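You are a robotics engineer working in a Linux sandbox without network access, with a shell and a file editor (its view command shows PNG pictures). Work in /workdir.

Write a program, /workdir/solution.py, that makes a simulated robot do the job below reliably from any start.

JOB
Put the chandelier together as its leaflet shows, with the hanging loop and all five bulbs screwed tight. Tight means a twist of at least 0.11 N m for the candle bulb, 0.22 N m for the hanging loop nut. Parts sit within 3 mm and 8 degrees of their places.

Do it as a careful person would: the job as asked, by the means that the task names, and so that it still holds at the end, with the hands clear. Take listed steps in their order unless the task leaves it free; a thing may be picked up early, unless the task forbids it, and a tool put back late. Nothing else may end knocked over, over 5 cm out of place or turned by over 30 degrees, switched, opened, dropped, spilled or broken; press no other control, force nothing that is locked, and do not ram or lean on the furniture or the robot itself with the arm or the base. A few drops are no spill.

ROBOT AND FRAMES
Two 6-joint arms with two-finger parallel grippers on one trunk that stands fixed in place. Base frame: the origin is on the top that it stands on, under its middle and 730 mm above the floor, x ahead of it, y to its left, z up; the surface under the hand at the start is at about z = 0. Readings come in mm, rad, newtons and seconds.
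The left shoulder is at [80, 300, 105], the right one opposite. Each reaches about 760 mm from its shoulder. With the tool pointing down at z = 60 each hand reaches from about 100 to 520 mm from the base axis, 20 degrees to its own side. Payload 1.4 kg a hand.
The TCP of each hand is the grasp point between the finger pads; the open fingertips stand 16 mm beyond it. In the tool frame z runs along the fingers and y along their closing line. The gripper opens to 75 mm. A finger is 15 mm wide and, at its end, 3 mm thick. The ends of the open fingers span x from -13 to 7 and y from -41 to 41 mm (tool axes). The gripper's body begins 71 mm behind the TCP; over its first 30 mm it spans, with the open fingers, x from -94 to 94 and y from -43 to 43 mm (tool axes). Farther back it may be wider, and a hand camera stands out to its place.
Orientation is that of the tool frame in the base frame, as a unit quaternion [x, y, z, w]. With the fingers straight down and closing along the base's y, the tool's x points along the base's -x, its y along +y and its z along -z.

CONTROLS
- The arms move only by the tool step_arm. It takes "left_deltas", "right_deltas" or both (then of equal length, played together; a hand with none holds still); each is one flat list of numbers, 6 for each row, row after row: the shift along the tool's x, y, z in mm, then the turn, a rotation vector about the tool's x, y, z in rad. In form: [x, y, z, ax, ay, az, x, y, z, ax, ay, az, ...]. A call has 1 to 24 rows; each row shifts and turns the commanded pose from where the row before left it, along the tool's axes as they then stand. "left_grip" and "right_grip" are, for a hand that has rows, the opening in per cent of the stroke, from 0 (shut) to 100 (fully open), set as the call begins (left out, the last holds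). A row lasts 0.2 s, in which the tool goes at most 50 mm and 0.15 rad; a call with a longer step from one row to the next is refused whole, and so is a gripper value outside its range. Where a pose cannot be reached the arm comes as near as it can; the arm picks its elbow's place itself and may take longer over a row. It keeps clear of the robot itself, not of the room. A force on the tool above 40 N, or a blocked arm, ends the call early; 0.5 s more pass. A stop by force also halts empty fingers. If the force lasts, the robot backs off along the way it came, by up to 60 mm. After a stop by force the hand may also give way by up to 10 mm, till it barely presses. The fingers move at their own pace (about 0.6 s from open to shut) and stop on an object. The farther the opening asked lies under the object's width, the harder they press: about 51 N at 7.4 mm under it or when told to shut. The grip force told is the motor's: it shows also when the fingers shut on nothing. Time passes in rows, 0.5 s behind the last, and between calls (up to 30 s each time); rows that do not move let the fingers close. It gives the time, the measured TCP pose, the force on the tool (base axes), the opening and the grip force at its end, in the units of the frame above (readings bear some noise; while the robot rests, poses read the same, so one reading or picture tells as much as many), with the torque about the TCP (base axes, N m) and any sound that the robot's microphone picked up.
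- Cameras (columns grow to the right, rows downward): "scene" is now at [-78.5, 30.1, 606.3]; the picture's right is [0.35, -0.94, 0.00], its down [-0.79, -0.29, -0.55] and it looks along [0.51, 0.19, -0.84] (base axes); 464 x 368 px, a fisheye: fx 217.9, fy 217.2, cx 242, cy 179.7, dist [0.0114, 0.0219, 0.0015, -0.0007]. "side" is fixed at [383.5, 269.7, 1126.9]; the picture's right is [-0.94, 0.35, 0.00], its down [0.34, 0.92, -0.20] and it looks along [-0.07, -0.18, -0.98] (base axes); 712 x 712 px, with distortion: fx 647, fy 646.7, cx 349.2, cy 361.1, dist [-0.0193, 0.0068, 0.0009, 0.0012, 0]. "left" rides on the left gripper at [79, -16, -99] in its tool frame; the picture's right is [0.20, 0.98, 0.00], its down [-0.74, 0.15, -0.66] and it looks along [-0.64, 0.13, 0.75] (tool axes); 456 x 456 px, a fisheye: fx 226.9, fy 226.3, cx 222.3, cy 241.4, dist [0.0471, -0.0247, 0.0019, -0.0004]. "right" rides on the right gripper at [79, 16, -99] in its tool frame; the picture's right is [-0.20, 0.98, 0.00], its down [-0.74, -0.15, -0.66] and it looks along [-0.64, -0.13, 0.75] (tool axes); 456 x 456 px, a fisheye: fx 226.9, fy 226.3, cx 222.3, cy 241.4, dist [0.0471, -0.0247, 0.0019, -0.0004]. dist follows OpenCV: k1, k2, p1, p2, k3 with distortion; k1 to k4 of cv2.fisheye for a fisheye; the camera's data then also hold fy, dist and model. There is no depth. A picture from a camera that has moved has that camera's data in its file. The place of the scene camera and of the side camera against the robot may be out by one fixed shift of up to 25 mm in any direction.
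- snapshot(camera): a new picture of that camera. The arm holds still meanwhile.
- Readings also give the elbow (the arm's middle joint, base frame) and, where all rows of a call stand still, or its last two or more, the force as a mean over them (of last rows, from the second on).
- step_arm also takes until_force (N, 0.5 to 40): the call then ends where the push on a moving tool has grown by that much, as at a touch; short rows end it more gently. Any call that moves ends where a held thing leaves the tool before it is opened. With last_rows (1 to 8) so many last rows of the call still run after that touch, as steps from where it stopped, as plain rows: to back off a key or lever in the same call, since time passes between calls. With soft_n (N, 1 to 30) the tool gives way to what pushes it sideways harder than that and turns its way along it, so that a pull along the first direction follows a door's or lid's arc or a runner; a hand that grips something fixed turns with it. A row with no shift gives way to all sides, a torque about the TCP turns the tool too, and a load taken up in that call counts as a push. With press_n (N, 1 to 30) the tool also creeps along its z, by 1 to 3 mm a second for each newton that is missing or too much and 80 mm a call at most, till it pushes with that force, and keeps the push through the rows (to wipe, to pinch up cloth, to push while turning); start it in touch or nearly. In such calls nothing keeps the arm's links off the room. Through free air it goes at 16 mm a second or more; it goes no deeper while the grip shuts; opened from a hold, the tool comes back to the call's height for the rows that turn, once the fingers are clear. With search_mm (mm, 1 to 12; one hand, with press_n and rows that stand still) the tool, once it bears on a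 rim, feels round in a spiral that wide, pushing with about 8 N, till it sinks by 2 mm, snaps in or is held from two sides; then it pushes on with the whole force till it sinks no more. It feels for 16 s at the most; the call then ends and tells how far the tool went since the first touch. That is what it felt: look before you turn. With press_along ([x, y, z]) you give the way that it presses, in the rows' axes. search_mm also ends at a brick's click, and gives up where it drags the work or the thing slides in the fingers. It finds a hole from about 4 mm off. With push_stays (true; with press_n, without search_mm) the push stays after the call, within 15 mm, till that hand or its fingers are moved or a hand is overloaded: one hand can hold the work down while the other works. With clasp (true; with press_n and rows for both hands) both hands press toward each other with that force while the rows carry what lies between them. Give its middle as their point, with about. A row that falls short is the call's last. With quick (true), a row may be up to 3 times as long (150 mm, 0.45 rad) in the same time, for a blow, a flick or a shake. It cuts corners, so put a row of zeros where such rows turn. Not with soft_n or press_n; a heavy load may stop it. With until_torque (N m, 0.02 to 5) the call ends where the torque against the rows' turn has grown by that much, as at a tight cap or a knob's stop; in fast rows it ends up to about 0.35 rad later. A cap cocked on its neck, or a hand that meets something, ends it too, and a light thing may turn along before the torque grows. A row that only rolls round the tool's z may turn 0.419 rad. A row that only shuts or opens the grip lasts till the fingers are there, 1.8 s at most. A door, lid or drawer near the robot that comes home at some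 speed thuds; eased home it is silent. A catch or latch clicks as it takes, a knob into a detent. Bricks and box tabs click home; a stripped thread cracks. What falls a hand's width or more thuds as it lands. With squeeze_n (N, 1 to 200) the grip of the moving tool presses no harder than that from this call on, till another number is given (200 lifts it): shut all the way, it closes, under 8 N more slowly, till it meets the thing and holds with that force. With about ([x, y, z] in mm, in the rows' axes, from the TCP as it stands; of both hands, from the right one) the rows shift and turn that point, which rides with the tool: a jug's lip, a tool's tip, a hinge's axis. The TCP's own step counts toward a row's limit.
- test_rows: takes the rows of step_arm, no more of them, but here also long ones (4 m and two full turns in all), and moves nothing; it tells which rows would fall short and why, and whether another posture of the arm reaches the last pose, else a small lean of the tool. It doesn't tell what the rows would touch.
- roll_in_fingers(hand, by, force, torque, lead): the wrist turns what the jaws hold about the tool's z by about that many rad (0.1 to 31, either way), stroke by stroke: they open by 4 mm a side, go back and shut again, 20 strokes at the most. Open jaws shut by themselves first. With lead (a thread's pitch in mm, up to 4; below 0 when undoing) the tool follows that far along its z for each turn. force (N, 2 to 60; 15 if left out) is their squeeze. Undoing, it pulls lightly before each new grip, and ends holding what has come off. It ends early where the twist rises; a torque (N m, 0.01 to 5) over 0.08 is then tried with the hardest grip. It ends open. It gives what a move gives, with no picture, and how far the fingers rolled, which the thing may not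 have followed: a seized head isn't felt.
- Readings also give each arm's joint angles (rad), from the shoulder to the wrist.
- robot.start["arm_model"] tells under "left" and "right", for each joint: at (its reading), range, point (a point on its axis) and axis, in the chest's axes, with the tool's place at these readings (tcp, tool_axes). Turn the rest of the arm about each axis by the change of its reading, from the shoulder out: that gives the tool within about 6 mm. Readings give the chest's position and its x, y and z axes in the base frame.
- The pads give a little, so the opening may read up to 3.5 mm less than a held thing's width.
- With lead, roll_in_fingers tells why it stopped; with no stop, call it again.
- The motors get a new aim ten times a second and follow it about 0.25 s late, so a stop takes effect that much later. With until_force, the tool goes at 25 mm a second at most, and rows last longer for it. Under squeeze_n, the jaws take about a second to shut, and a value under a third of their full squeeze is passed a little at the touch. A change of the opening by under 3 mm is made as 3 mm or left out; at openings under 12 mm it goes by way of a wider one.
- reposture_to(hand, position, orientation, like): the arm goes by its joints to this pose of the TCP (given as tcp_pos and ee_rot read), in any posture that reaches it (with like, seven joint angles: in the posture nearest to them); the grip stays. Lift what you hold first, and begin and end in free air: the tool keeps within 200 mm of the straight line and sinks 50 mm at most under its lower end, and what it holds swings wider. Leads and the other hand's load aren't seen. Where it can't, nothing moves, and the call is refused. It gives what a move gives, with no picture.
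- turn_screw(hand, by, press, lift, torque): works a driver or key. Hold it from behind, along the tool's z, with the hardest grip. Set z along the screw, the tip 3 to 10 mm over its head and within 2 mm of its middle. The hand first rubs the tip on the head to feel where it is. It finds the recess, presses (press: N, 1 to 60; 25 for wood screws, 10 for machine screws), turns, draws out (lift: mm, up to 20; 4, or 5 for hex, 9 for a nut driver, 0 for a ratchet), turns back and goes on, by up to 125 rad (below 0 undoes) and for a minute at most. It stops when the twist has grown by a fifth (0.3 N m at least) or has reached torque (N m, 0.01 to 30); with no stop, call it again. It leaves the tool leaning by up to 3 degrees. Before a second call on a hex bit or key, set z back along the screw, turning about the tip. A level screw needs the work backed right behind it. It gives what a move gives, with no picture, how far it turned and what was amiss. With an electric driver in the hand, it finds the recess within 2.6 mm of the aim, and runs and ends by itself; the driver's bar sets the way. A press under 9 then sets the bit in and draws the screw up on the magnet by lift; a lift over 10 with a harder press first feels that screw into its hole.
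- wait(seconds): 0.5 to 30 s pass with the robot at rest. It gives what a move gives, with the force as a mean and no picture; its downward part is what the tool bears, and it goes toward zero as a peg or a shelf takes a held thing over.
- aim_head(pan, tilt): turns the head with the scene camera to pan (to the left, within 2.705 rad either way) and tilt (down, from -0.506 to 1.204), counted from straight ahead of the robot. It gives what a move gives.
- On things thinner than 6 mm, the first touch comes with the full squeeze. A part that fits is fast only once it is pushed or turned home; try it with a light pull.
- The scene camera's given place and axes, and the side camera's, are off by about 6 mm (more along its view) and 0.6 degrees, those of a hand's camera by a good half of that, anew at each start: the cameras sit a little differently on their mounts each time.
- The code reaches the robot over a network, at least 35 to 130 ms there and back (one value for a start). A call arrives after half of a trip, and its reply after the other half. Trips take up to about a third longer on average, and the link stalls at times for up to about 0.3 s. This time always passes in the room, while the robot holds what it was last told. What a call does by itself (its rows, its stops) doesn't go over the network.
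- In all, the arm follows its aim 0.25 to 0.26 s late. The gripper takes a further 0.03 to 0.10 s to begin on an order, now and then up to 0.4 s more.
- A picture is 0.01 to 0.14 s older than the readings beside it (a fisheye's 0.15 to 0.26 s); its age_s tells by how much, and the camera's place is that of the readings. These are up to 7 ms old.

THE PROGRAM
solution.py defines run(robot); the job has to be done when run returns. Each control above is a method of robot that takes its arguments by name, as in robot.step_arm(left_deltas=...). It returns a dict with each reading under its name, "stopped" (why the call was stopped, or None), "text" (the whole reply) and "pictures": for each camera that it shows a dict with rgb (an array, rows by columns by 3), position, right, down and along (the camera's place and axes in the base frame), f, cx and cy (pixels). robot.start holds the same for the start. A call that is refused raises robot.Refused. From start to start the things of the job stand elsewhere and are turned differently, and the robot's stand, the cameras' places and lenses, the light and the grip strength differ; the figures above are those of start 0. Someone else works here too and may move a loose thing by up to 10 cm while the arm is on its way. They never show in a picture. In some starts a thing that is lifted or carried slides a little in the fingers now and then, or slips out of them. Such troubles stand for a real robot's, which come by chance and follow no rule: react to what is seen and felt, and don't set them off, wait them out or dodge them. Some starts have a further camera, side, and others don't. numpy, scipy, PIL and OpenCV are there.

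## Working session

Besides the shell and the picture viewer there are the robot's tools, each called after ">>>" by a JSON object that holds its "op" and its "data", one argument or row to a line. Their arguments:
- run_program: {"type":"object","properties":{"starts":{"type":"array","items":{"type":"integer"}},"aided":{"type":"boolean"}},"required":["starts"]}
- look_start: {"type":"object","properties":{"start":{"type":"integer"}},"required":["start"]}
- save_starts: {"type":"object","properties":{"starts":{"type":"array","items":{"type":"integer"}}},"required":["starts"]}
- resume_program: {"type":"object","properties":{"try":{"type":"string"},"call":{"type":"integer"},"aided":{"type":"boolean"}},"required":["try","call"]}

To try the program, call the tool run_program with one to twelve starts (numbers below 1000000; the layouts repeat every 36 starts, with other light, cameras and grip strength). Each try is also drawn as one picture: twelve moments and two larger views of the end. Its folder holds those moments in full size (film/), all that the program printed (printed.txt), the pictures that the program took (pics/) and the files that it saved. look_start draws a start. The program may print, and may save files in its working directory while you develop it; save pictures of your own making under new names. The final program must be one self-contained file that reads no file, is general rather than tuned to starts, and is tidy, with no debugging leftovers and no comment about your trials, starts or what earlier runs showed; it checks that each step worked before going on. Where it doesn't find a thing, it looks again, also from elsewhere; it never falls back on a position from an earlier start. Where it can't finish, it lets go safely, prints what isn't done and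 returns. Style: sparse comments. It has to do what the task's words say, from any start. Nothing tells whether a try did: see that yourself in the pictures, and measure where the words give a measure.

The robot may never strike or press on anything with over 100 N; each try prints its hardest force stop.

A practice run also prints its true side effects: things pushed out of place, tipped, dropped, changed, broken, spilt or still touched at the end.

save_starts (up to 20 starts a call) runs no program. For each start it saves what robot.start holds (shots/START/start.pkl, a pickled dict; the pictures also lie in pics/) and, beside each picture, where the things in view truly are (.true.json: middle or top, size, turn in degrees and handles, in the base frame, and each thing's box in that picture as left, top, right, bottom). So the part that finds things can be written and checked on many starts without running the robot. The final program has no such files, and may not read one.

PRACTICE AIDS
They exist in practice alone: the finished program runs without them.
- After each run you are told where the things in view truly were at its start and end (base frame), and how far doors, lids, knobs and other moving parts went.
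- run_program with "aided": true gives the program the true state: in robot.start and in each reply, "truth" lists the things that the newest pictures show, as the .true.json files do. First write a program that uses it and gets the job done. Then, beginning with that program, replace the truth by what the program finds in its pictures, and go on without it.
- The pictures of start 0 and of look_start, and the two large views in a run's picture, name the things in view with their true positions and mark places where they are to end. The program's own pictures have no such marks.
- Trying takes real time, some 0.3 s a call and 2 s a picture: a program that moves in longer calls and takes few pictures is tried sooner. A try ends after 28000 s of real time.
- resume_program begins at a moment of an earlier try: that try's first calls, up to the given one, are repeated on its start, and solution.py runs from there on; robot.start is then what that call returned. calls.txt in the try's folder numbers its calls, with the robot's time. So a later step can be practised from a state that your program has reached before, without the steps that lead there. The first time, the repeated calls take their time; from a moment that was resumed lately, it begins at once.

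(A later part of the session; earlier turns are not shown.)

View /workdir/view/a.png

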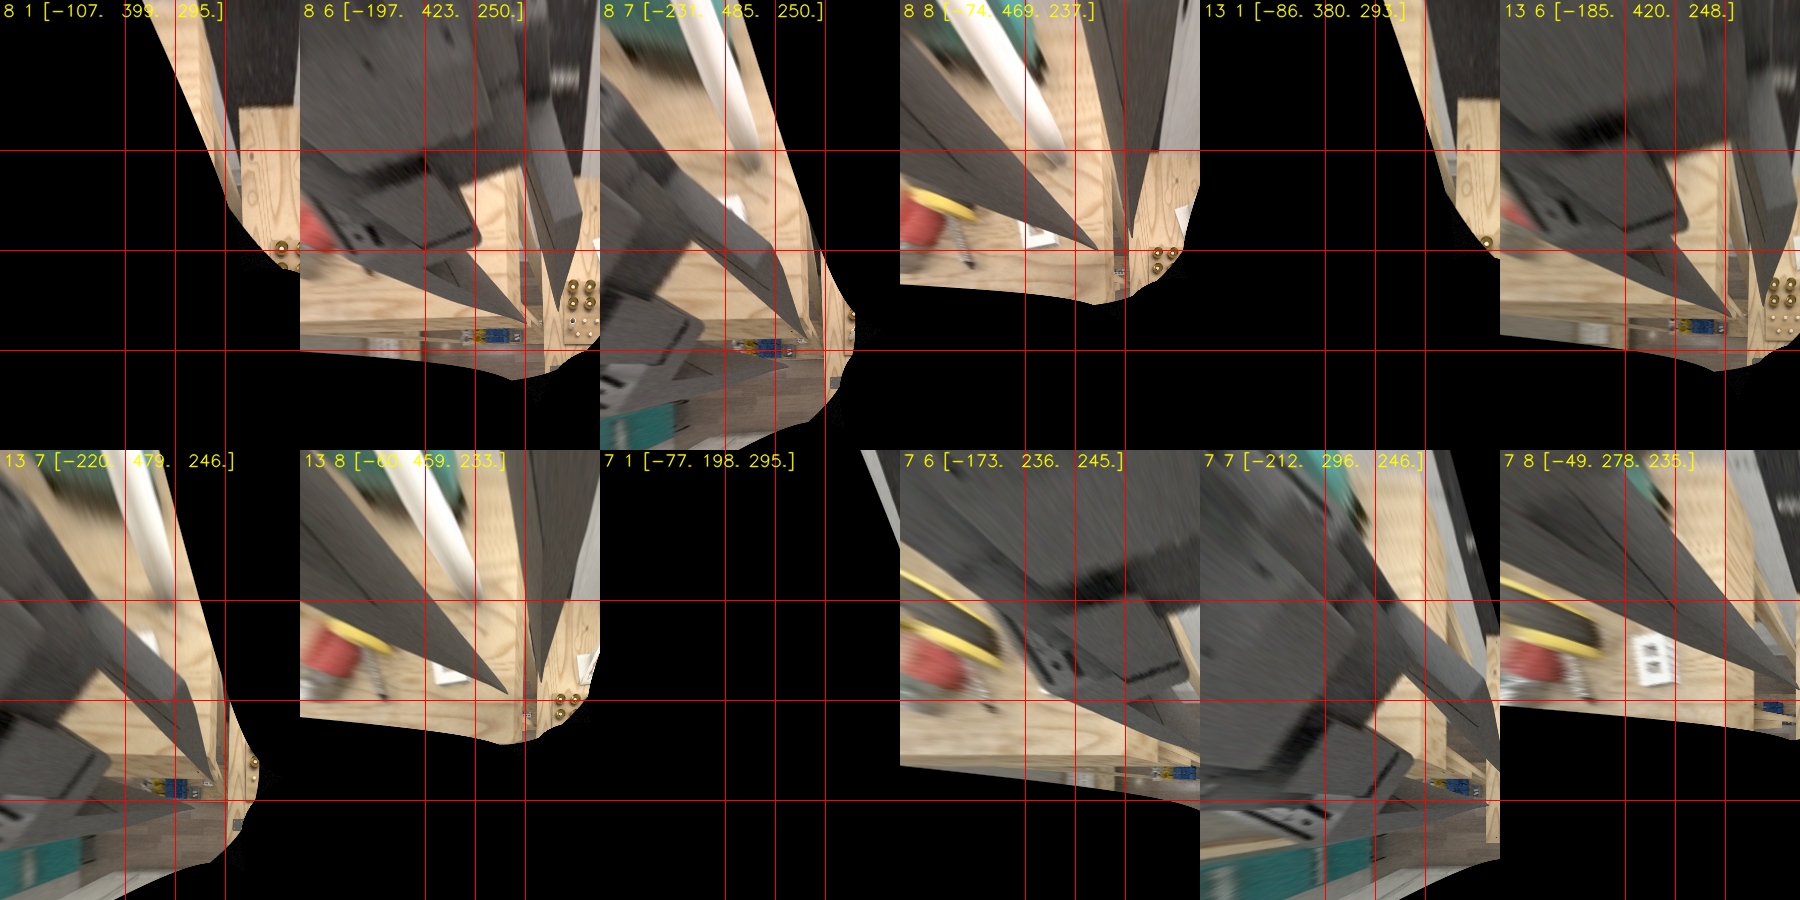

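```bash
cd /workdir; wc -l src/*.py dev/*.py; cat src/a_geometry.py src/g_arm.py
```

```text
   161 src/a_geometry.py
   229 src/b_shapes.py
    93 src/c_parts.py
   214 src/d_vision.py
   222 src/e_model.py
   213 src/f_search.py
   192 src/g_arm.py
   195 src/h_plan.py
   211 src/i_bench.py
   321 src/j_hands.py
    95 src/k_plan.py
   143 src/l_job.py
  2371 dev/_all.py
    76 dev/ba.py
    20 dev/cam.py
    13 dev/data.py
    45 dev/ex.py
    24 dev/fake.py
    44 dev/fiterr.py
    81 dev/hooks.py
    42 dev/kin.py
    11 dev/plot.py
     3 dev/r_a.py
    11 dev/r_col.py
    25 dev/r_exp.py
    19 dev/r_full.py
     6 dev/r_survey.py
    37 dev/r_thread.py
    14 dev/r_thread2.py
    20 dev/rep.py
    31 dev/replay.py
    47 dev/shapefit.py
     8 dev/show.py
    31 dev/sol.py
     7 dev/t1.py
    12 dev/t10.py
    19 dev/t11.py
    30 dev/t12.py
    23 dev/t13.py
    58 dev/t14.py
     8 dev/t15.py
     2 dev/t16.py
    15 dev/t17.py
    13 dev/t18.py
    16 dev/t19.py
     6 dev/t2.py
    48 dev/t20.py
    11 dev/t21.py
    26 dev/t22.py
    19 dev/t23.py
    18 dev/t24.py
     8 dev/t25.py
    19 dev/t3.py
    23 dev/t30.py
     4 dev/t31.py
    10 dev/t32.py
    11 dev/t33.py
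    18 dev/t34.py
    22 dev/t35.py
    15 dev/t36.py
    17 dev/t37.py
     8 dev/t38.py
    12 dev/t39.py
    41 dev/t4.py
    22 dev/t40.py
    21 dev/t41.py
    14 dev/t42.py
     3 dev/t43.py
    28 dev/t44.py
    10 dev/t45.py
     4 dev/t5.py
    12 dev/t6.py
    23 dev/t7.py
    26 dev/t8.py
    30 dev/t9.py
    13 dev/truth.py
    51 dev/util.py
  6064 total
"""Assembles the chandelier with two soft arms, guided by the hand cameras.

Known shapes are fitted to edges in the pictures. This calibrates the arms, finds the
parts, and lines a held part up with its seat. Lengths are mm and angles rad.
"""
import itertools
from functools import cached_property

import cv2
import numpy as np
from scipy.spatial import ConvexHull
from scipy.spatial.transform import Rotation

cv2.setNumThreads(1)

# ---------------------------------------------------------------- geometry

UP = np.array([0.0, 0.0, 1.0])
EYE = np.eye(4)
norm = np.linalg.norm


def unit(v):
    v = np.asarray(v, float)
    return v / (norm(v, axis=-1, keepdims=True) + 1e-12)


def wrap(angle):
    return (angle + np.pi) % (2 * np.pi) - np.pi


def turn(axis, angle):
    """Rotation about coordinate axis 0, 1 or 2, as a pose; angle may be an array."""
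    angle = np.asarray(angle, float)
    T = np.tile(EYE, angle.shape + (1, 1))
    i, j = (axis + 1) % 3, (axis + 2) % 3
    T[..., i, i] = T[..., j, j] = np.cos(angle)
    T[..., j, i] = np.sin(angle)
    T[..., i, j] = -T[..., j, i]
    return T


def shift(x, y=None, z=None):
    p = np.asarray(x, float) if y is None else np.stack(np.broadcast_arrays(x, y, z), -1)
    T = np.tile(EYE, p.shape[:-1] + (1, 1))
    T[..., :3, 3] = p
    return T


def inverse(T):
    out = np.zeros_like(T)
    out[..., :3, :3] = np.swapaxes(T[..., :3, :3], -1, -2)
    out[..., :3, 3] = -np.einsum("...ji,...j->...i", T[..., :3, :3], T[..., :3, 3])
    out[..., 3, 3] = 1
    return out


def apply(T, points):
    return np.asarray(points, float) @ T[:3, :3].T + T[:3, 3]


def twist(x):
    """The pose with shift x[:3] and rotation vector x[3:]."""
    T = shift(x[:3])
    T[:3, :3] = cv2.Rodrigues(np.array(x[3:6], float))[0]
    return T


def untwist(T):
    return np.r_[T[:3, 3], Rotation.from_matrix(T[:3, :3]).as_rotvec()]


def nudged(T, x):
    """T shifted by x[:3] and turned about its own origin by x[3:], both in outer axes."""
    out = twist(np.r_[0, 0, 0, x[3:6]]) @ T
    out[:3, 3] = T[:3, 3] + x[:3]
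    return out


def offset(A, B):
    """The x for which nudged(A, x) is B."""
    return np.r_[B[:3, 3] - A[:3, 3], Rotation.from_matrix(B[:3, :3] @ A[:3, :3].T).as_rotvec()]


def along(point, axis):
    """A pose at point with its z along axis and its x level."""
    z = unit(axis)
    x = np.cross(UP, z)
    x = unit(x) if norm(x) > 1e-6 else np.array([1.0, 0, 0])
    T = shift(point)
    T[:3, :3] = np.stack([x, np.cross(z, x), z], 1)
    return T


def angle_between(a, b):
    return np.arccos(np.clip(np.sum(unit(a) * unit(b), -1), -1, 1))


# ---------------------------------------------------------------- kinematics

SIDES = {"left": 1, "right": -1}
LOW = np.array([-2.5, -1.5, -1.5, -3.05, -1.5, -2.02])
HIGH = np.array([2.5, 2.0, 1.4, -0.07, 1.5, 2.02])
LINKS = [(0, 0, 0), (20, 0, 0), (0, 0, 264), (245, 0, 60), (0, 0, -74), (0, 0, 0)]
AXES = [2, 1, 1, 1, 0, 2]
FLIP = turn(1, np.pi)
FLANGE = shift(-44, 0, -166.25) @ FLIP


def shoulder(side):
    return np.array([60.0, 300.0 * SIDES[side], 105.0])


def link_poses(side, q):
    """The poses of the six links and of the tool; q may hold many postures."""
    q = np.asarray(q, float)
    T, out = shift(shoulder(side)), []
    for i in range(6):
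        T = T @ shift(LINKS[i]) @ turn(AXES[i], q[..., i])
        out.append(T)
    return out + [T @ FLANGE]


def forward(side, q):
    return link_poses(side, q)[-1]


def jacobian(side, q):
    poses = link_poses(side, q)
    axes = np.array([T[:3, a] for T, a in zip(poses, AXES)])
    arms = poses[-1][:3, 3] - np.array([T[:3, 3] for T in poses[:6]])
    return np.vstack([np.cross(axes, arms).T, axes.T])


def solve_joints(side, T, zero=0.0):
    """Joint angles for tool poses T, and how far each posture stays inside its limits."""
    W = T @ inverse(FLANGE)
    w = W[..., :3, 3] - shoulder(side)
    q1 = np.arctan2(w[..., 1], w[..., 0])
    M = turn(2, -q1) @ W
    q5 = np.arcsin(np.clip(-M[..., 1, 2], -1, 1))
    pitch = np.arctan2(M[..., 0, 2], M[..., 2, 2])
    q6 = np.arctan2(M[..., 1, 0], M[..., 1, 1])
    x = np.hypot(w[..., 0], w[..., 1]) - 20 + 74 * np.sin(pitch)
    z = w[..., 2] + 74 * np.cos(pitch)
    fore = np.hypot(245, 60)
    c = (x * x + z * z - 264 ** 2 - fore ** 2) / (2 * 264 * fore)
    bend = np.arccos(np.clip(c, -1, 1))
    q2 = np.arctan2(x, z) - np.arctan2(fore * np.sin(bend), 264 + fore * np.cos(bend))
    q3 = bend - np.arctan2(245, 60)
    q = np.stack([q1, q2, q3, pitch - q2 - q3, q5, q6], -1)
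    room = np.minimum(q - zero - LOW, HIGH - q + zero).min(-1)
    room = np.minimum(room, np.minimum(bend - 0.3, (np.hypot(w[..., 0], w[..., 1]) - 40) / 200))
    return q, room


def tool_pose(point, heading, tilt, roll=0.0):
    """The tool at point, leaning by tilt from straight down so as to point toward heading."""
    return shift(point) @ turn(2, heading) @ turn(1, -np.asarray(tilt)) @ turn(2, roll) @ FLIP




# ---------------------------------------------------------------- moving an arm

BAND = np.array([8.5, 6, 18, 21, 20, 13.5]) / 1000
BAND_PER_LOAD = np.array([0, 2.2, 0, 0, 0, 0]) / 1000
JITTER = np.array([0.9, 2, 2.2, 2, 1.7, 1.8]) / 1000
SUBSETS = np.array(list(itertools.product([0, 1], repeat=6)))
STROKE = 75.0
AMPLE = 30.0


class Stuck(Exception):
    """A step didn't work out."""


def gaps(centres, radii, things, table):
    """For each row of balls, the least room to the things and perhaps the table, up to AMPLE."""
    room = np.minimum(centres[..., 2] - radii + (2 if table else 999), AMPLE)
    low, high = centres.min(1) - radii.max(), centres.max(1) + radii.max()
    for thing in things:
        centre, reach = thing.centre, thing.shape.radius + thing.margin + AMPLE
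        rows = np.flatnonzero(norm(np.clip(centre, low, high) - centre, axis=1) < reach)
        i, j = np.nonzero(((centres[rows] - centre) ** 2).sum(-1) < (reach + radii) ** 2)
        if len(i):
            i = rows[i]
            room[i, j] = np.minimum(room[i, j], thing.distance(centres[i, j]) - radii[j] - thing.margin)
    return room.min(1)


def placed(poses, balls):
    return balls[:, :3] @ np.swapaxes(poses[:, :3, :3], 1, 2) + poses[:, None, :3, 3]


def between(waypoints, step=0.03):
    """Postures close together along straight joint moves."""
    waypoints = np.array(waypoints)
    k, t = spread(abs(np.diff(waypoints, axis=0)).max(1), step)
    return np.vstack([waypoints[k] + t[:, None] * (waypoints[k + 1] - waypoints[k]), waypoints[-1]])


class Arm(ArmModel):
    """An arm that is led by its joints, each of which trails its aim by a dead band."""

    def __init__(self, robot, side):
        super().__init__(side, EYE)
        self.robot, self.reply = robot, robot.start
        self.aim, self.band, self.unsure = self.told_joints(), BAND.copy(), np.zeros(6, bool)
        self.read(robot.start)
        tool = shift(robot.start[side + "_tcp_pos"])
        tool[:3, :3] = Rotation.from_quat(robot.start[side + "_ee_rot"]).as_matrix()
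        self.told_mount = inverse(tool) @ View(robot.start["pictures"][side]).told
        self.woods, self.grip, self.squeeze = [], STROKE, 200

    def told_joints(self):
        q = np.array(self.reply[self.side + "_joint angles"])[[0, 1, 3, 4, 5, 6]] - np.r_[0, 0, 1, 1, 1, 0] * np.pi / 2
        return q * ([-1, 1, 1, 1, 1, 1] if self.side == "left" else [1, 1, 1, 1, -1, -1])

    def read(self, reply):
        self.reply = reply
        self.q, self.opening = self.told_joints(), reply[self.side + "_gripper_width"]
        self.strain = np.clip((self.aim - self.q) / 0.012, -1, 1)

    def snap(self):
        view = View(self.robot.snapshot(camera=self.side)["pictures"][self.side])
        self.q = solve_joints(self.side, view.told @ inverse(self.told_mount))[0]
        view.side, view.state = self.side, (self.q, self.strain, self.opening)
        return view

    def clearance(self, qs, things, opening=None, cargo=(), table=True):
        """The room in each posture. Cargo is points that ride on the tool."""
        qs = np.reshape(qs, (-1, 6))
        hand = hand_balls(self.side, self.opening if opening is None else opening)
        hand = np.vstack([hand, np.insert(np.reshape(cargo, (-1, 3)), 3, 0, axis=1)])
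        out = [np.zeros(0)]
        for first in range(0, len(qs), 500):
            poses = self.base @ np.array(link_poses(self.side, qs[first:first + 500]))
            groups = [(poses[6], hand)] + [(poses[k], np.array(b, float)) for k, b in LINK_BALLS.items()]
            centres = np.concatenate([placed(*g) for g in groups], 1)
            room = gaps(centres, np.concatenate([b[:, 3] for _, b in groups]), things, table)
            own = UPPER_ARM.distance(placed(inverse(poses[1]) @ poses[6], hand[::-3])) - hand[::-3, 3]
            out.append(np.minimum(room, own.min(1) - 15))
        return np.concatenate(out)

    def play(self, aims, **options):
        """Runs rows through these aims. Tells whether they ran to their end."""
        for first in range(0, len(aims), 24):
            poses = forward(self.side, [self.aim, *aims[first:first + 24]])
            rows = [untwist(T) for T in inverse(poses[:-1]) @ poses[1:]]
            reply = self.robot.step_arm(**{self.side + "_deltas": np.concatenate(rows).tolist()}, **options)
            self.aim = np.array(aims[first:first + 24][-1])
            self.read(reply)
            if reply["stopped"] or "out of reach" in reply["text"] or abs(self.aim - self.q).max() > 0.15:
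                self.aim, self.unsure = self.q.copy(), np.ones(6, bool)
                return False
        return True

    def move(self, postures, speed=40.0, free=True, **options):
        """Goes through true postures at speed mm a row. In free air it learns the dead bands."""
        aims, last = [self.aim], self.posture
        for goal in postures:
            way = np.sign(goal - last) * (abs(goal - last) > 1e-6)
            for q, slack in [(last, 0.75)] * (speed < 25) + [(goal, 1)]:
                band = self.band + BAND_PER_LOAD * abs(load(self.side, q))
                aim = np.clip(q - self.deviation(q, way) + way * band * slack, LOW - 0.025, HIGH + 0.025)
                aims.append(np.where((aim - aims[-1]) * way > 0, aim, aims[-1]) if slack < 1 else
                            np.where(way, aim, aims[-1]))
            far, last = abs(goal - last) > 0.01, goal
        fine = np.vstack([self.aim, between(aims, 0.01)])
        poses = forward(self.side, fine)
        shifts = norm(np.diff(poses[:, :3, 3], axis=0), axis=1)
        turns = norm(np.diff(poses[:, :3, :3], axis=0), axis=(1, 2)) / np.sqrt(2)
        time = np.r_[0, np.cumsum(np.maximum(shifts / speed, turns / min(0.135, speed / 100)) + 1e-9)]
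        pace = np.ones(int(np.ceil(time[-1])))
        if len(pace) > 2:
            pace = np.r_[0.3, 0.7, pace[2:], 0.7, 0.3]
        ticks = np.cumsum(pace) / pace.sum() * time[-1]
        rows = np.stack([np.interp(ticks, time, joint) for joint in fine.T], 1)
        done = self.play([*rows, rows[-1]], **options)
        if done and free:
            surplus = (self.aim - self.q - way * band) * abs(way)
            found = surplus * (far & self.unsure)
            surplus = np.clip(np.where(far | (surplus * way > 0.006), surplus - found, 0), -0.02, 0.02)
            self.aim, self.unsure = self.aim - found - 0.5 * surplus, self.unsure & ~far
            self.band = np.clip(self.band + 0.12 * surplus * way, 0.4 * BAND - 0.002, 1.6 * BAND + 0.004)
        return done

    def line(self, goal):
        """Postures that take the tool straight to the goal pose."""
        start = self.tool
        way = offset(start, goal)
        count = int(max(norm(way[:3]) / 15, norm(way[3:]) / 0.1)) + 1
        qs, room = self.joints(np.array([nudged(start, way * (k + 1) / count) for k in range(count)]))
        if room.min() < -0.03:
            raise Stuck("out of reach")
        return qs

    def adjust(self, point, error, tolerance, free=True):
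        """Shifts and turns a point of the tool by error, with as few joints as will do."""
        J = about(self.tool[:3, 3], point) @ jacobian(self.side, self.posture) / np.array(tolerance)[:, None]
        wish = error / tolerance
        A = J * SUBSETS[:, None]
        steps = np.linalg.solve(np.swapaxes(A, 1, 2) @ A + 100 * np.eye(6), (wish @ A)[..., None])[..., 0]
        scatter = JITTER * np.where(steps * self.strain < 0, 2, 1) * SUBSETS
        cost = ((steps @ J.T - wish) ** 2).sum(1) + scatter ** 2 @ (J ** 2).sum(0)
        step = steps[cost.argmin()]
        if step.any():
            self.move([self.posture + step], 12, free)
        return step.any()

    def set_grip(self, opening, squeeze=200):
        self.grip, self.squeeze = opening, squeeze
        self.play([self.aim], squeeze_n=squeeze, **{self.side + "_grip": 100 * opening / STROKE})

    def route(self, goal, things, cargo=(), opening=None):
        """Waypoints to a posture that keep clear of things, or None."""
        start = self.posture
        ends = self.clearance([start, goal], things, opening, cargo)

        def is_clear(waypoints, berth):
            for step in (0.25, 0.025):
                qs = between(waypoints, step)
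                away = np.stack([abs(qs - start).max(1), abs(qs - goal).max(1)], 1)
                if (self.clearance(qs, things, opening, cargo) < np.minimum((ends - 2 + 60 * away).min(1), berth)).any():
                    return False
            return True

        def lifted(q, count):
            T = forward(self.side, q)
            ups = [nudged(T, np.r_[RANDOM.normal(0, 50, 2), RANDOM.uniform(20, 260), RANDOM.normal(0, 0.35, 3)])
                   for _ in range(count)]
            qs, room = solve_joints(self.side, np.array(ups), self.errors[ZERO])
            qs = qs[room > 0.03]
            return list(qs[self.clearance(qs, things, opening, cargo) > 12])

        def length(waypoints):
            return abs(np.diff(waypoints, axis=0) * [1.5, 1.5, 1.2, 1, 0.8, 0.7]).max(1).sum()

        for berth, count in ((20, 40), (12, 120), (6, 300)):
            if is_clear([start, goal], berth):
                return [goal]
            first, last = lifted(start, count), lifted(goal, count)
            vias = first + last + lifted((start + goal) / 2, count)
            for via in sorted(vias, key=lambda v: length([start, v, goal]))[:count // 2]:
                if is_clear([start, via, goal], berth):
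                    return [via, goal]
            first = [v for v in first[:count // 4] if is_clear([start, v], berth)]
            last = [v for v in last[:count // 4] if is_clear([v, goal], berth)]
            for a, b in sorted(itertools.product(first, last), key=lambda p: length([start, *p, goal]))[:count // 2]:
                if is_clear([a, b], berth):
                    return [a, b, goal]
        return None
```

```bash
cd /workdir; cat src/b_shapes.py src/c_parts.py
```

```text
# ---------------------------------------------------------------- shapes
# distance() is the signed distance of points. outline() gives, for an eye, points on the
# shape's edges, their outward directions across the line of sight, whether each is an inner
# crease, and the finish that lies inside it.


class Field:
    """Tabulated distance to a line in a plane, negative inside if the line is closed."""
    CELL, RIM = 0.5, 12

    def __init__(self, line, closed):
        self.low = line.min(0) - self.RIM
        self.size = np.ceil((np.ptp(line, axis=0) + 2 * self.RIM) / self.CELL)
        grid = np.stack(np.meshgrid(*[np.arange(n + 1) for n in self.size], indexing="ij"), -1)
        grid = grid * self.CELL + self.low
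        ends = np.roll(line, -1, 0)
        d = np.full(grid.shape[:2], 1e9)
        inside = np.zeros(d.shape, bool)
        for a, b in zip(line, ends if closed else ends[:-1]):
            if a[0] or b[0] or not closed:
                t = np.clip((grid - a) @ (b - a) / ((b - a) @ (b - a)), 0, 1)
                d = np.minimum(d, norm(grid - a - t[..., None] * (b - a), axis=-1))
            if closed and a[1] != b[1]:
                cross = a[0] + (grid[..., 1] - a[1]) * (b[0] - a[0]) / (b[1] - a[1])
                inside ^= ((a[1] > grid[..., 1]) != (b[1] > grid[..., 1])) & (grid[..., 0] < cross)
        self.table = np.where(inside, -d, d).astype(np.float32)

    def __call__(self, u, v):
        u, v = (u - self.low[0]) / self.CELL, (v - self.low[1]) / self.CELL
        i, j = np.clip(u, 0, self.size[0]), np.clip(v, 0, self.size[1])
        d = self.table[(i + 0.5).astype(int), (j + 0.5).astype(int)]
        return d + self.CELL * np.hypot(u - i, v - j)


def spread(lengths, step):
    """Evenly spaced samples on pieces of these lengths: the piece and the fraction of each."""
    counts = np.maximum(np.round(lengths / step), 1).astype(int)
    piece = np.repeat(np.arange(len(counts)), counts)
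    first = np.cumsum(counts) - counts
    return piece, (np.arange(len(piece)) - first[piece] + 0.5) / counts[piece]


def joined(outlines):
    return tuple(np.concatenate(x) for x in zip(*outlines))


class Lathe:
    """A turned shape. Its profile of (radius, height) runs anticlockwise."""

    def __init__(self, profile, finish):
        self.line = np.array(profile, float)
        self.finish = finish
        self.steps = np.roll(self.line, -1, 0) - self.line
        self.normals = unit(self.steps[:, ::-1] * [1, -1])
        self.centre = UP * (self.line[:, 1].min() + self.line[:, 1].max()) / 2
        self.radius = norm(self.line - self.centre[1:], axis=1).max()

    @cached_property
    def field(self):
        return Field(self.line, True)

    def distance(self, p):
        return self.field(np.hypot(p[..., 0], p[..., 1]), p[..., 2])

    def outline(self, eye, step):
        def spun(rz, phi):
            return np.stack([rz[:, 0] * np.cos(phi), rz[:, 0] * np.sin(phi), rz[:, 1]], 1)

        k, t = spread(norm(self.steps, axis=1), step)
        rz, n = self.line[k] + t[:, None] * self.steps[k], self.normals[k]
        c = (n[:, 0] * rz[:, 0] + n[:, 1] * (rz[:, 1] - eye[2])) / (n[:, 0] * norm(eye[:2]) + 1e-9)
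        ok = (abs(c) < 1) & (rz[:, 0] > 0)
        half = np.arccos(c[ok])
        phi = np.arctan2(eye[1], eye[0]) + np.r_[half, -half]
        flank, flank_n = spun(np.tile(rz[ok], (2, 1)), phi), spun(np.tile(n[ok], (2, 1)), phi)

        k, t = spread(2 * np.pi * self.line[:, 0], step)
        phi = 2 * np.pi * t
        before, after = self.normals[k - 1], self.normals[k]
        rim, n1, n2 = spun(self.line[k], phi), spun(before, phi), spun(after, phi)
        front1, front2 = ((eye - rim) * n1).sum(1) > 0, ((eye - rim) * n2).sum(1) > 0
        convex = before[:, 0] * after[:, 1] > before[:, 1] * after[:, 0]
        crease = front1 & front2 & ((before * after).sum(1) < 0.8)
        ok = ((front1 != front2) & convex | crease) & (self.line[k, 0] > 0)
        rim_n = unit(np.cross(np.stack([-np.sin(phi), np.cos(phi), 0 * phi], 1), eye - rim))
        rim_n *= np.where((rim_n * (n1 + n2)).sum(1) < 0, -1, 1)[:, None]
        points = np.r_[flank, rim[ok]]
        return (points, np.r_[flank_n, rim_n[ok]], np.r_[np.zeros(len(flank), bool), crease[ok]],
                np.full(len(points), self.finish))


def rod(radius, low, high, finish):
    return Lathe([(0, low), (radius, low), (radius, high), (0, high)], finish)


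class Tube:
    """A round bar bent along a line of (x, z)."""

    def __init__(self, line, thick, finish):
        self.line, self.thick, self.finish = np.array(line, float), thick, finish
        self.points = np.insert(self.line, 1, 0, axis=1)
        self.centre = self.points.mean(0)
        self.radius = norm(self.points - self.centre, axis=1).max() + thick

    @cached_property
    def field(self):
        return Field(self.line, False)

    def distance(self, p):
        return np.hypot(self.field(p[..., 0], p[..., 2]), p[..., 1]) - self.thick

    def outline(self, eye, step):
        steps = np.diff(self.points, axis=0)
        k, t = spread(norm(steps, axis=1), step)
        mid = self.points[k] + t[:, None] * steps[k]
        n = np.cross(unit(steps[k]), unit(eye - mid))
        ok = norm(n, axis=1) > 0.4
        mid, n = np.tile(mid[ok], (2, 1)), np.r_[unit(n[ok]), -unit(n[ok])]
        return mid + self.thick * n, n, np.zeros(len(n), bool), np.full(len(n), self.finish)


class Block:
    """The convex hull of some corners."""

    def __init__(self, corners, finish):
        self.corners, self.finish = np.array(corners, float), finish
        hull = ConvexHull(self.corners)
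        self.planes = np.unique(hull.equations.round(6), axis=0)
        self.centre = (self.corners.min(0) + self.corners.max(0)) / 2
        self.radius = norm(self.corners - self.centre, axis=1).max()
        edges = [(*np.delete(hull.simplices[f], i), f, g) for f, row in enumerate(hull.neighbors)
                 for i, g in enumerate(row) if f < g]
        a, b, f, g = np.array(edges).T
        real = (hull.equations[f, :3] * hull.equations[g, :3]).sum(1) < 0.99999
        self.edges = (self.corners[a[real]], self.corners[b[real]],
                      hull.equations[f[real], :3], hull.equations[g[real], :3])

    def distance(self, p):
        return (p @ self.planes[:, :3].T + self.planes[:, 3]).max(-1)

    def outline(self, eye, step):
        k, t = spread(norm(self.edges[1] - self.edges[0], axis=1), step)
        a, b, n1, n2 = (x[k] for x in self.edges)
        p = a + t[:, None] * (b - a)
        front1, front2 = ((eye - p) * n1).sum(1) > 0, ((eye - p) * n2).sum(1) > 0
        crease = front1 & front2 & ((n1 * n2).sum(1) < 0.8)
        ok = (front1 != front2) | crease
        n = unit(np.cross(b - a, eye - p))
        n *= np.where((n * (n1 + n2)).sum(1) < 0, -1, 1)[:, None]
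        return p[ok], n[ok], crease[ok], np.full(ok.sum(), self.finish)


def box(low, high, finish):
    return Block(list(itertools.product(*zip(low, high))), finish)


class Group:
    """Shapes at poses, repeated evenly round the z axis if copies is over 1."""

    def __init__(self, members, copies=1):
        self.members = [(s, T, inverse(T)) for s, T in members]
        self.copies = copies
        self.turns = turn(2, np.arange(copies) * 2 * np.pi / copies)
        centres = np.array([apply(R @ T, s.centre) for R in self.turns for s, T in members])
        radii = np.array([s.radius for _ in self.turns for s, _ in members])[:, None]
        self.centre = ((centres - radii).min(0) + (centres + radii).max(0)) / 2
        self.radius = (norm(centres - self.centre, axis=1) + radii[:, 0]).max()

    def distance(self, p):
        if self.copies > 1:
            r = np.hypot(p[..., 0], p[..., 1])
            phi = wrap(np.arctan2(p[..., 1], p[..., 0]) * self.copies) / self.copies
            p = np.stack([r * np.cos(phi), r * np.sin(phi), p[..., 2]], -1)
        return np.min([s.distance(apply(back, p)) for s, _, back in self.members], 0)

    def outline(self, eye, step):
        out = []
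        for R, (s, T, _) in itertools.product(self.turns, self.members):
            T = R @ T
            p, n, crease, finish = s.outline(apply(inverse(T), eye), step)
            out.append((apply(T, p), n @ T[:3, :3].T, crease, finish))
        return joined(out)


def skin(shape, step=6.0):
    """Points spread over the surface of a turned shape or a group of them."""
    if isinstance(shape, Group):
        return np.vstack([apply(T, skin(s, step)) for s, T, _ in shape.members])
    k, t = spread(norm(shape.steps, axis=1), 1.5 * step)
    rings = shape.line[k] + (t - 0.5 / np.bincount(k)[k])[:, None] * shape.steps[k]
    k, t = spread(2 * np.pi * rings[:, 0], step)
    return np.stack([rings[k, 0] * np.cos(2 * np.pi * t), rings[k, 0] * np.sin(2 * np.pi * t), rings[k, 1]], 1)


class Thing:
    """A shape at a pose, to be given a berth of margin."""

    def __init__(self, shape, pose, kind=None, margin=0.0):
        self.shape, self.pose, self.kind, self.margin = shape, pose, kind, margin

    @property
    def centre(self):
        return apply(self.pose, self.shape.centre)

    @property
    def axis(self):
        return self.pose[:3, 2]

    def distance(self, p):
        return self.shape.distance((p - self.pose[:3, 3]) @ self.pose[:3, :3])

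    def hides(self, points, eye, slack=0.4):
        """Which points lie behind this thing as seen from eye."""
        length = norm(eye - points, axis=1)
        ray = (eye - points) / length[:, None]
        rel = self.centre - points
        mid = (rel * ray).sum(1)
        half = np.sqrt(np.maximum(self.shape.radius ** 2 - (rel * rel).sum(1) + mid ** 2, 0))
        first, last = np.maximum(mid - half, 1.5), np.minimum(mid + half, length - 15)
        near = np.flatnonzero((half > 0) & (last > first))
        out = np.zeros(len(points), bool)
        if len(near):
            t = np.linspace(0, 1, int(min(self.shape.radius / 1.2, 50)) + 4) ** 1.3
            t = first[near, None] + (last - first)[near, None] * t
            p = points[near, None] + t[..., None] * ray[near, None]
            out[near] = (self.distance(p) < np.minimum(t / 40, 1.0) - slack - 0.3).any(1)
        return out


# ---------------------------------------------------------------- the chandelier and its jig

BRONZE, BLACK, STEEL, BRASS, CREAM, GLASS, WALNUT, GREEN, PINE, PLY, GREY, PAPER, SHADE = range(13)
BOARD_TOP = 12.0
ARM_SPAN = 122.0
SOCKET_TOP, COLLAR_TOP, HUB_TOP, STEM_TOP, HOLDER_TOP = 140.0, 80.0, 76.0, 206.0, 16.2

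HUB = Lathe([(0, 10.6), (12.4, 19), (23.9, 35), (30, 48), (30, 68.5), (19, 76), (0, 76)], BRONZE)
STEM = Lathe([(0, 76), (4.8, 76), (4.8, 204.5), (3.5, 206), (0, 206)], STEEL)
SOCKET = Lathe([(0, 80), (9.8, 80), (9.8, 140), (7.5, 140), (5.5, 138), (5.5, 128), (0, 128)], BLACK)
COLLAR = Lathe([(0, 69.5), (4.7, 69.5), (14, 76.3), (14, 80), (0, 80)], BRONZE)
BOW = Tube([(29.2, 59.6), (36.8, 61.5), (44.3, 61.5), (51.1, 55.6), (55.3, 44), (59.6, 29.9), (66, 17.1), (73.8, 8.1),
            (83.7, 4.3), (94.6, 4.1), (105.1, 8.2), (113.6, 17.2), (119.4, 30.6), (121.9, 45.7), (122, 70)], 3.9, BRONZE)
FRAME = Group([(HUB, EYE), (STEM, EYE),
               (Group([(SOCKET, shift(ARM_SPAN, 0, 0)), (COLLAR, shift(ARM_SPAN, 0, 0)), (BOW, EYE)], 5), EYE)])

NUT = Lathe([(5.1, 0), (12.9, 0), (12.9, 17.8), (0, 17.8), (0, 15), (5.1, 15)], BRONZE)
RING = Lathe([(16.1 + 2.5 * np.cos(a), 2.5 * np.sin(a)) for a in np.arange(10) * np.pi / 5], BRONZE)
RING_HEIGHT = 35.7
SHAPES = {
    "foot": Lathe([(5.3, 0), (27, 0), (27, 8.9), (18.4, 13), (8.1, 16.2), (5.3, 16.2)], BRASS),
    "vase": Lathe([(5.3, 0), (15.3, 0), (21.9, 13.7), (20.5, 24), (15.9, 37), (10.9, 50), (5.3, 50)], WALNUT),
    "ball": Lathe([(5.5, 0)] + [(19.2 * np.cos(a), 17 + 19.2 * np.sin(a)) for a in np.linspace(-1.087, 1.087, 11)]
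                  + [(5.5, 34)], GREEN),
    "neck": Lathe([(5.3, 0), (16, 0), (16, 8.5), (12.5, 11.9), (8.7, 15), (5.3, 15)], BRASS),
    "loop": Group([(NUT, EYE), (RING, shift(0, 0, RING_HEIGHT) @ turn(1, np.pi / 2))]),
    "cup": Lathe([(10.8, 0), (13.7, 0), (26, 4.7), (26, 14), (25, 14), (25, 5.3), (14, 2.7), (10.8, 2.7)], BRASS),
    "sleeve": Lathe([(10.8, 0), (12.5, 0), (12.5, 56), (10.8, 56)], CREAM),
    "bulb": Group([(Lathe([(0, 0), (3.2, 0), (5.1, 1.8), (5.1, 11), (0, 11)], STEEL), EYE),
                   (Lathe([(0, 11), (8.9, 11), (10.9, 15), (14.7, 24), (16.9, 34), (17.5, 44), (16.3, 54), (14.1, 64),
                           (10.1, 74), (5.3, 83), (1.7, 87.2), (0, 87.2)], GLASS), EYE)]),
}

SKINS = {kind: skin(shape) for kind, shape in SHAPES.items()}
COUNTS = {"foot": 1, "vase": 1, "ball": 1, "neck": 1, "loop": 1, "cup": 5, "sleeve": 5, "bulb": 5}
FINISHES = {"foot": [BRASS], "vase": [WALNUT], "ball": [GREEN], "neck": [BRASS], "loop": [BRONZE],
            "cup": [BRASS], "sleeve": [CREAM], "bulb": [GLASS]}

BOARD_SIZE = np.array([169.5, 420.0])
PEGS = [(Lathe([(7.2, 0), (14, 0), (14, 16.2), (7.2, 16.2)], PINE),
         [(120, -215), (120, -295), (120, -375), (45, -255), (45, -335)]),
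        (Lathe([(0, 0), (4, 0), (4, 10), (0, 10)], PINE), [(-40, -215), (-40, -295), (-40, -375), (-120, -255)]),
        (Lathe([(0, 0), (8.6, 0), (8.6, 14), (0, 14)], PINE),
         [(-50.5, 250), (-50.5, 315), (-50.5, 380), (-121, 285), (-121, 350)]),
        (Lathe([(0, 0), (12.8, 0), (12.8, 8), (8, 8), (8, 14), (0, 14)], PINE),
         [(35, 290), (35, 375), (120, 205), (120, 290), (120, 375)])]
BOARD = Group([(box((*-BOARD_SIZE, -BOARD_TOP), (*BOARD_SIZE, 0), PLY), EYE)]
              + [(peg, shift(x, y, 0)) for peg, spots in PEGS for x, y in spots])

LEAFLET = Block([(x, y, z) for y in (-210, 210) for x, z in ((0, 0), (0, 5), (150, 265), (158, 262), (200, 0))], PAPER)

# Sections of a finger: z, its span in x, its outer face, and its inner face at both ends of the span.
FINGER_SECTIONS = [(16, -4.7, 6.2, 3.6, 0, 0), (0.7, -18.2, 5.2, 4.1, 0, 0.1), (-47, -58.9, 7.6, 21.4, 2.6, 1.1),
                   (-62, -80, 5.9, 24, 3.9, 2)]
FINGERS = {sign: Group([(Block([(x, sign * y, z) for z, x0, x1, outer, y0, y1 in pair
                                for x, y in ((x0, y0), (x0, outer), (x1, y1), (x1, outer))], GREY), EYE)
                        for pair in zip(FINGER_SECTIONS, FINGER_SECTIONS[1:])]) for sign in (1, -1)}
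PALM = Group([(box((-94, -62, -70), (8, 62, -60), GREY), EYE), (box((-88, -46, -92), (3, 46, -70), GREY), EYE),
              (Lathe([(0, -200), (31, -200), (31, -92), (0, -92)], GREY), shift(-44, 0, 0))])


UPPER_ARM, FOREARM, WRIST = rod(38, -35, 300, GREY), rod(38, -35, 285, GREY), rod(52, -110, 35, GREY)
CAMERA = Group([(rod(18, -130, -95, GREY), shift(86, 0, 0)), (Tube([(-20, -126), (80, -126)], 14, GREY), EYE)])
STAND = Group([(box((-34, -101, 0), (40, 101, 18), GREY), EYE), (rod(42, 0, 140, GREY), EYE)])
MAST = Lathe([(0, 0), (70, 0), (70, 50), (42, 140), (42, 700), (0, 700)], GREY)


def hand_things(tool, opening, margin=0.0):
    fingers = [Thing(FINGERS[sign], tool @ shift(0, sign * opening / 2, 0), margin=margin) for sign in (1, -1)]
    return fingers + [Thing(PALM, tool, margin=margin)]


def camera_place(side):
    return np.array([86.0, -17.0 * SIDES[side], -110.0])


def hand_balls(side, opening):
    """Balls (x, y, z, radius) that cover a hand; those far from the fingertips have room to spare."""
    finger = [(14, 1.8, [-4, 0, 4.5]), (8, 2.1, [-9, -3, 3.5]), (0, 2.4, [-15.5, -9, -3, 3.5]),
              (-10, 4.2, [-22, -14, -6, 2]), (-21, 6.2, [-30, -20, -10, 0]), (-34, 8.5, [-39, -26, -14, -2]),
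              (-48, 11, [-49, -34, -19, -4]), (-62, 13, [-80, -62, -44, -25, -6])]
    balls = [(x, s * (opening / 2 + r), z, r) for s in (1, -1) for z, r, xs in finger for x in xs]
    balls += [(x, y, -76, 18) for x in (-78, -56, -32, -8) for y in (-46, -23, 0, 23, 46)]
    balls += [(-44, 0, z, 36) for z in (-115, -150, -185)]
    balls += [(x, -10 * SIDES[side], -126, 12) for x in (5, 25, 45, 65)] + [(*camera_place(side), 24)]
    return np.array(balls, float)


LINK_BALLS = {1: [(0, 0, z, 45) for z in (130, 200, 264)],
              2: [(245 * t, 0, 60 * t, 45) for t in (0.25, 0.5, 0.75, 1)],
              3: [(40, 0, -35, 38), (40, 0, -74, 38), (0, 0, -50, 40)]}
```

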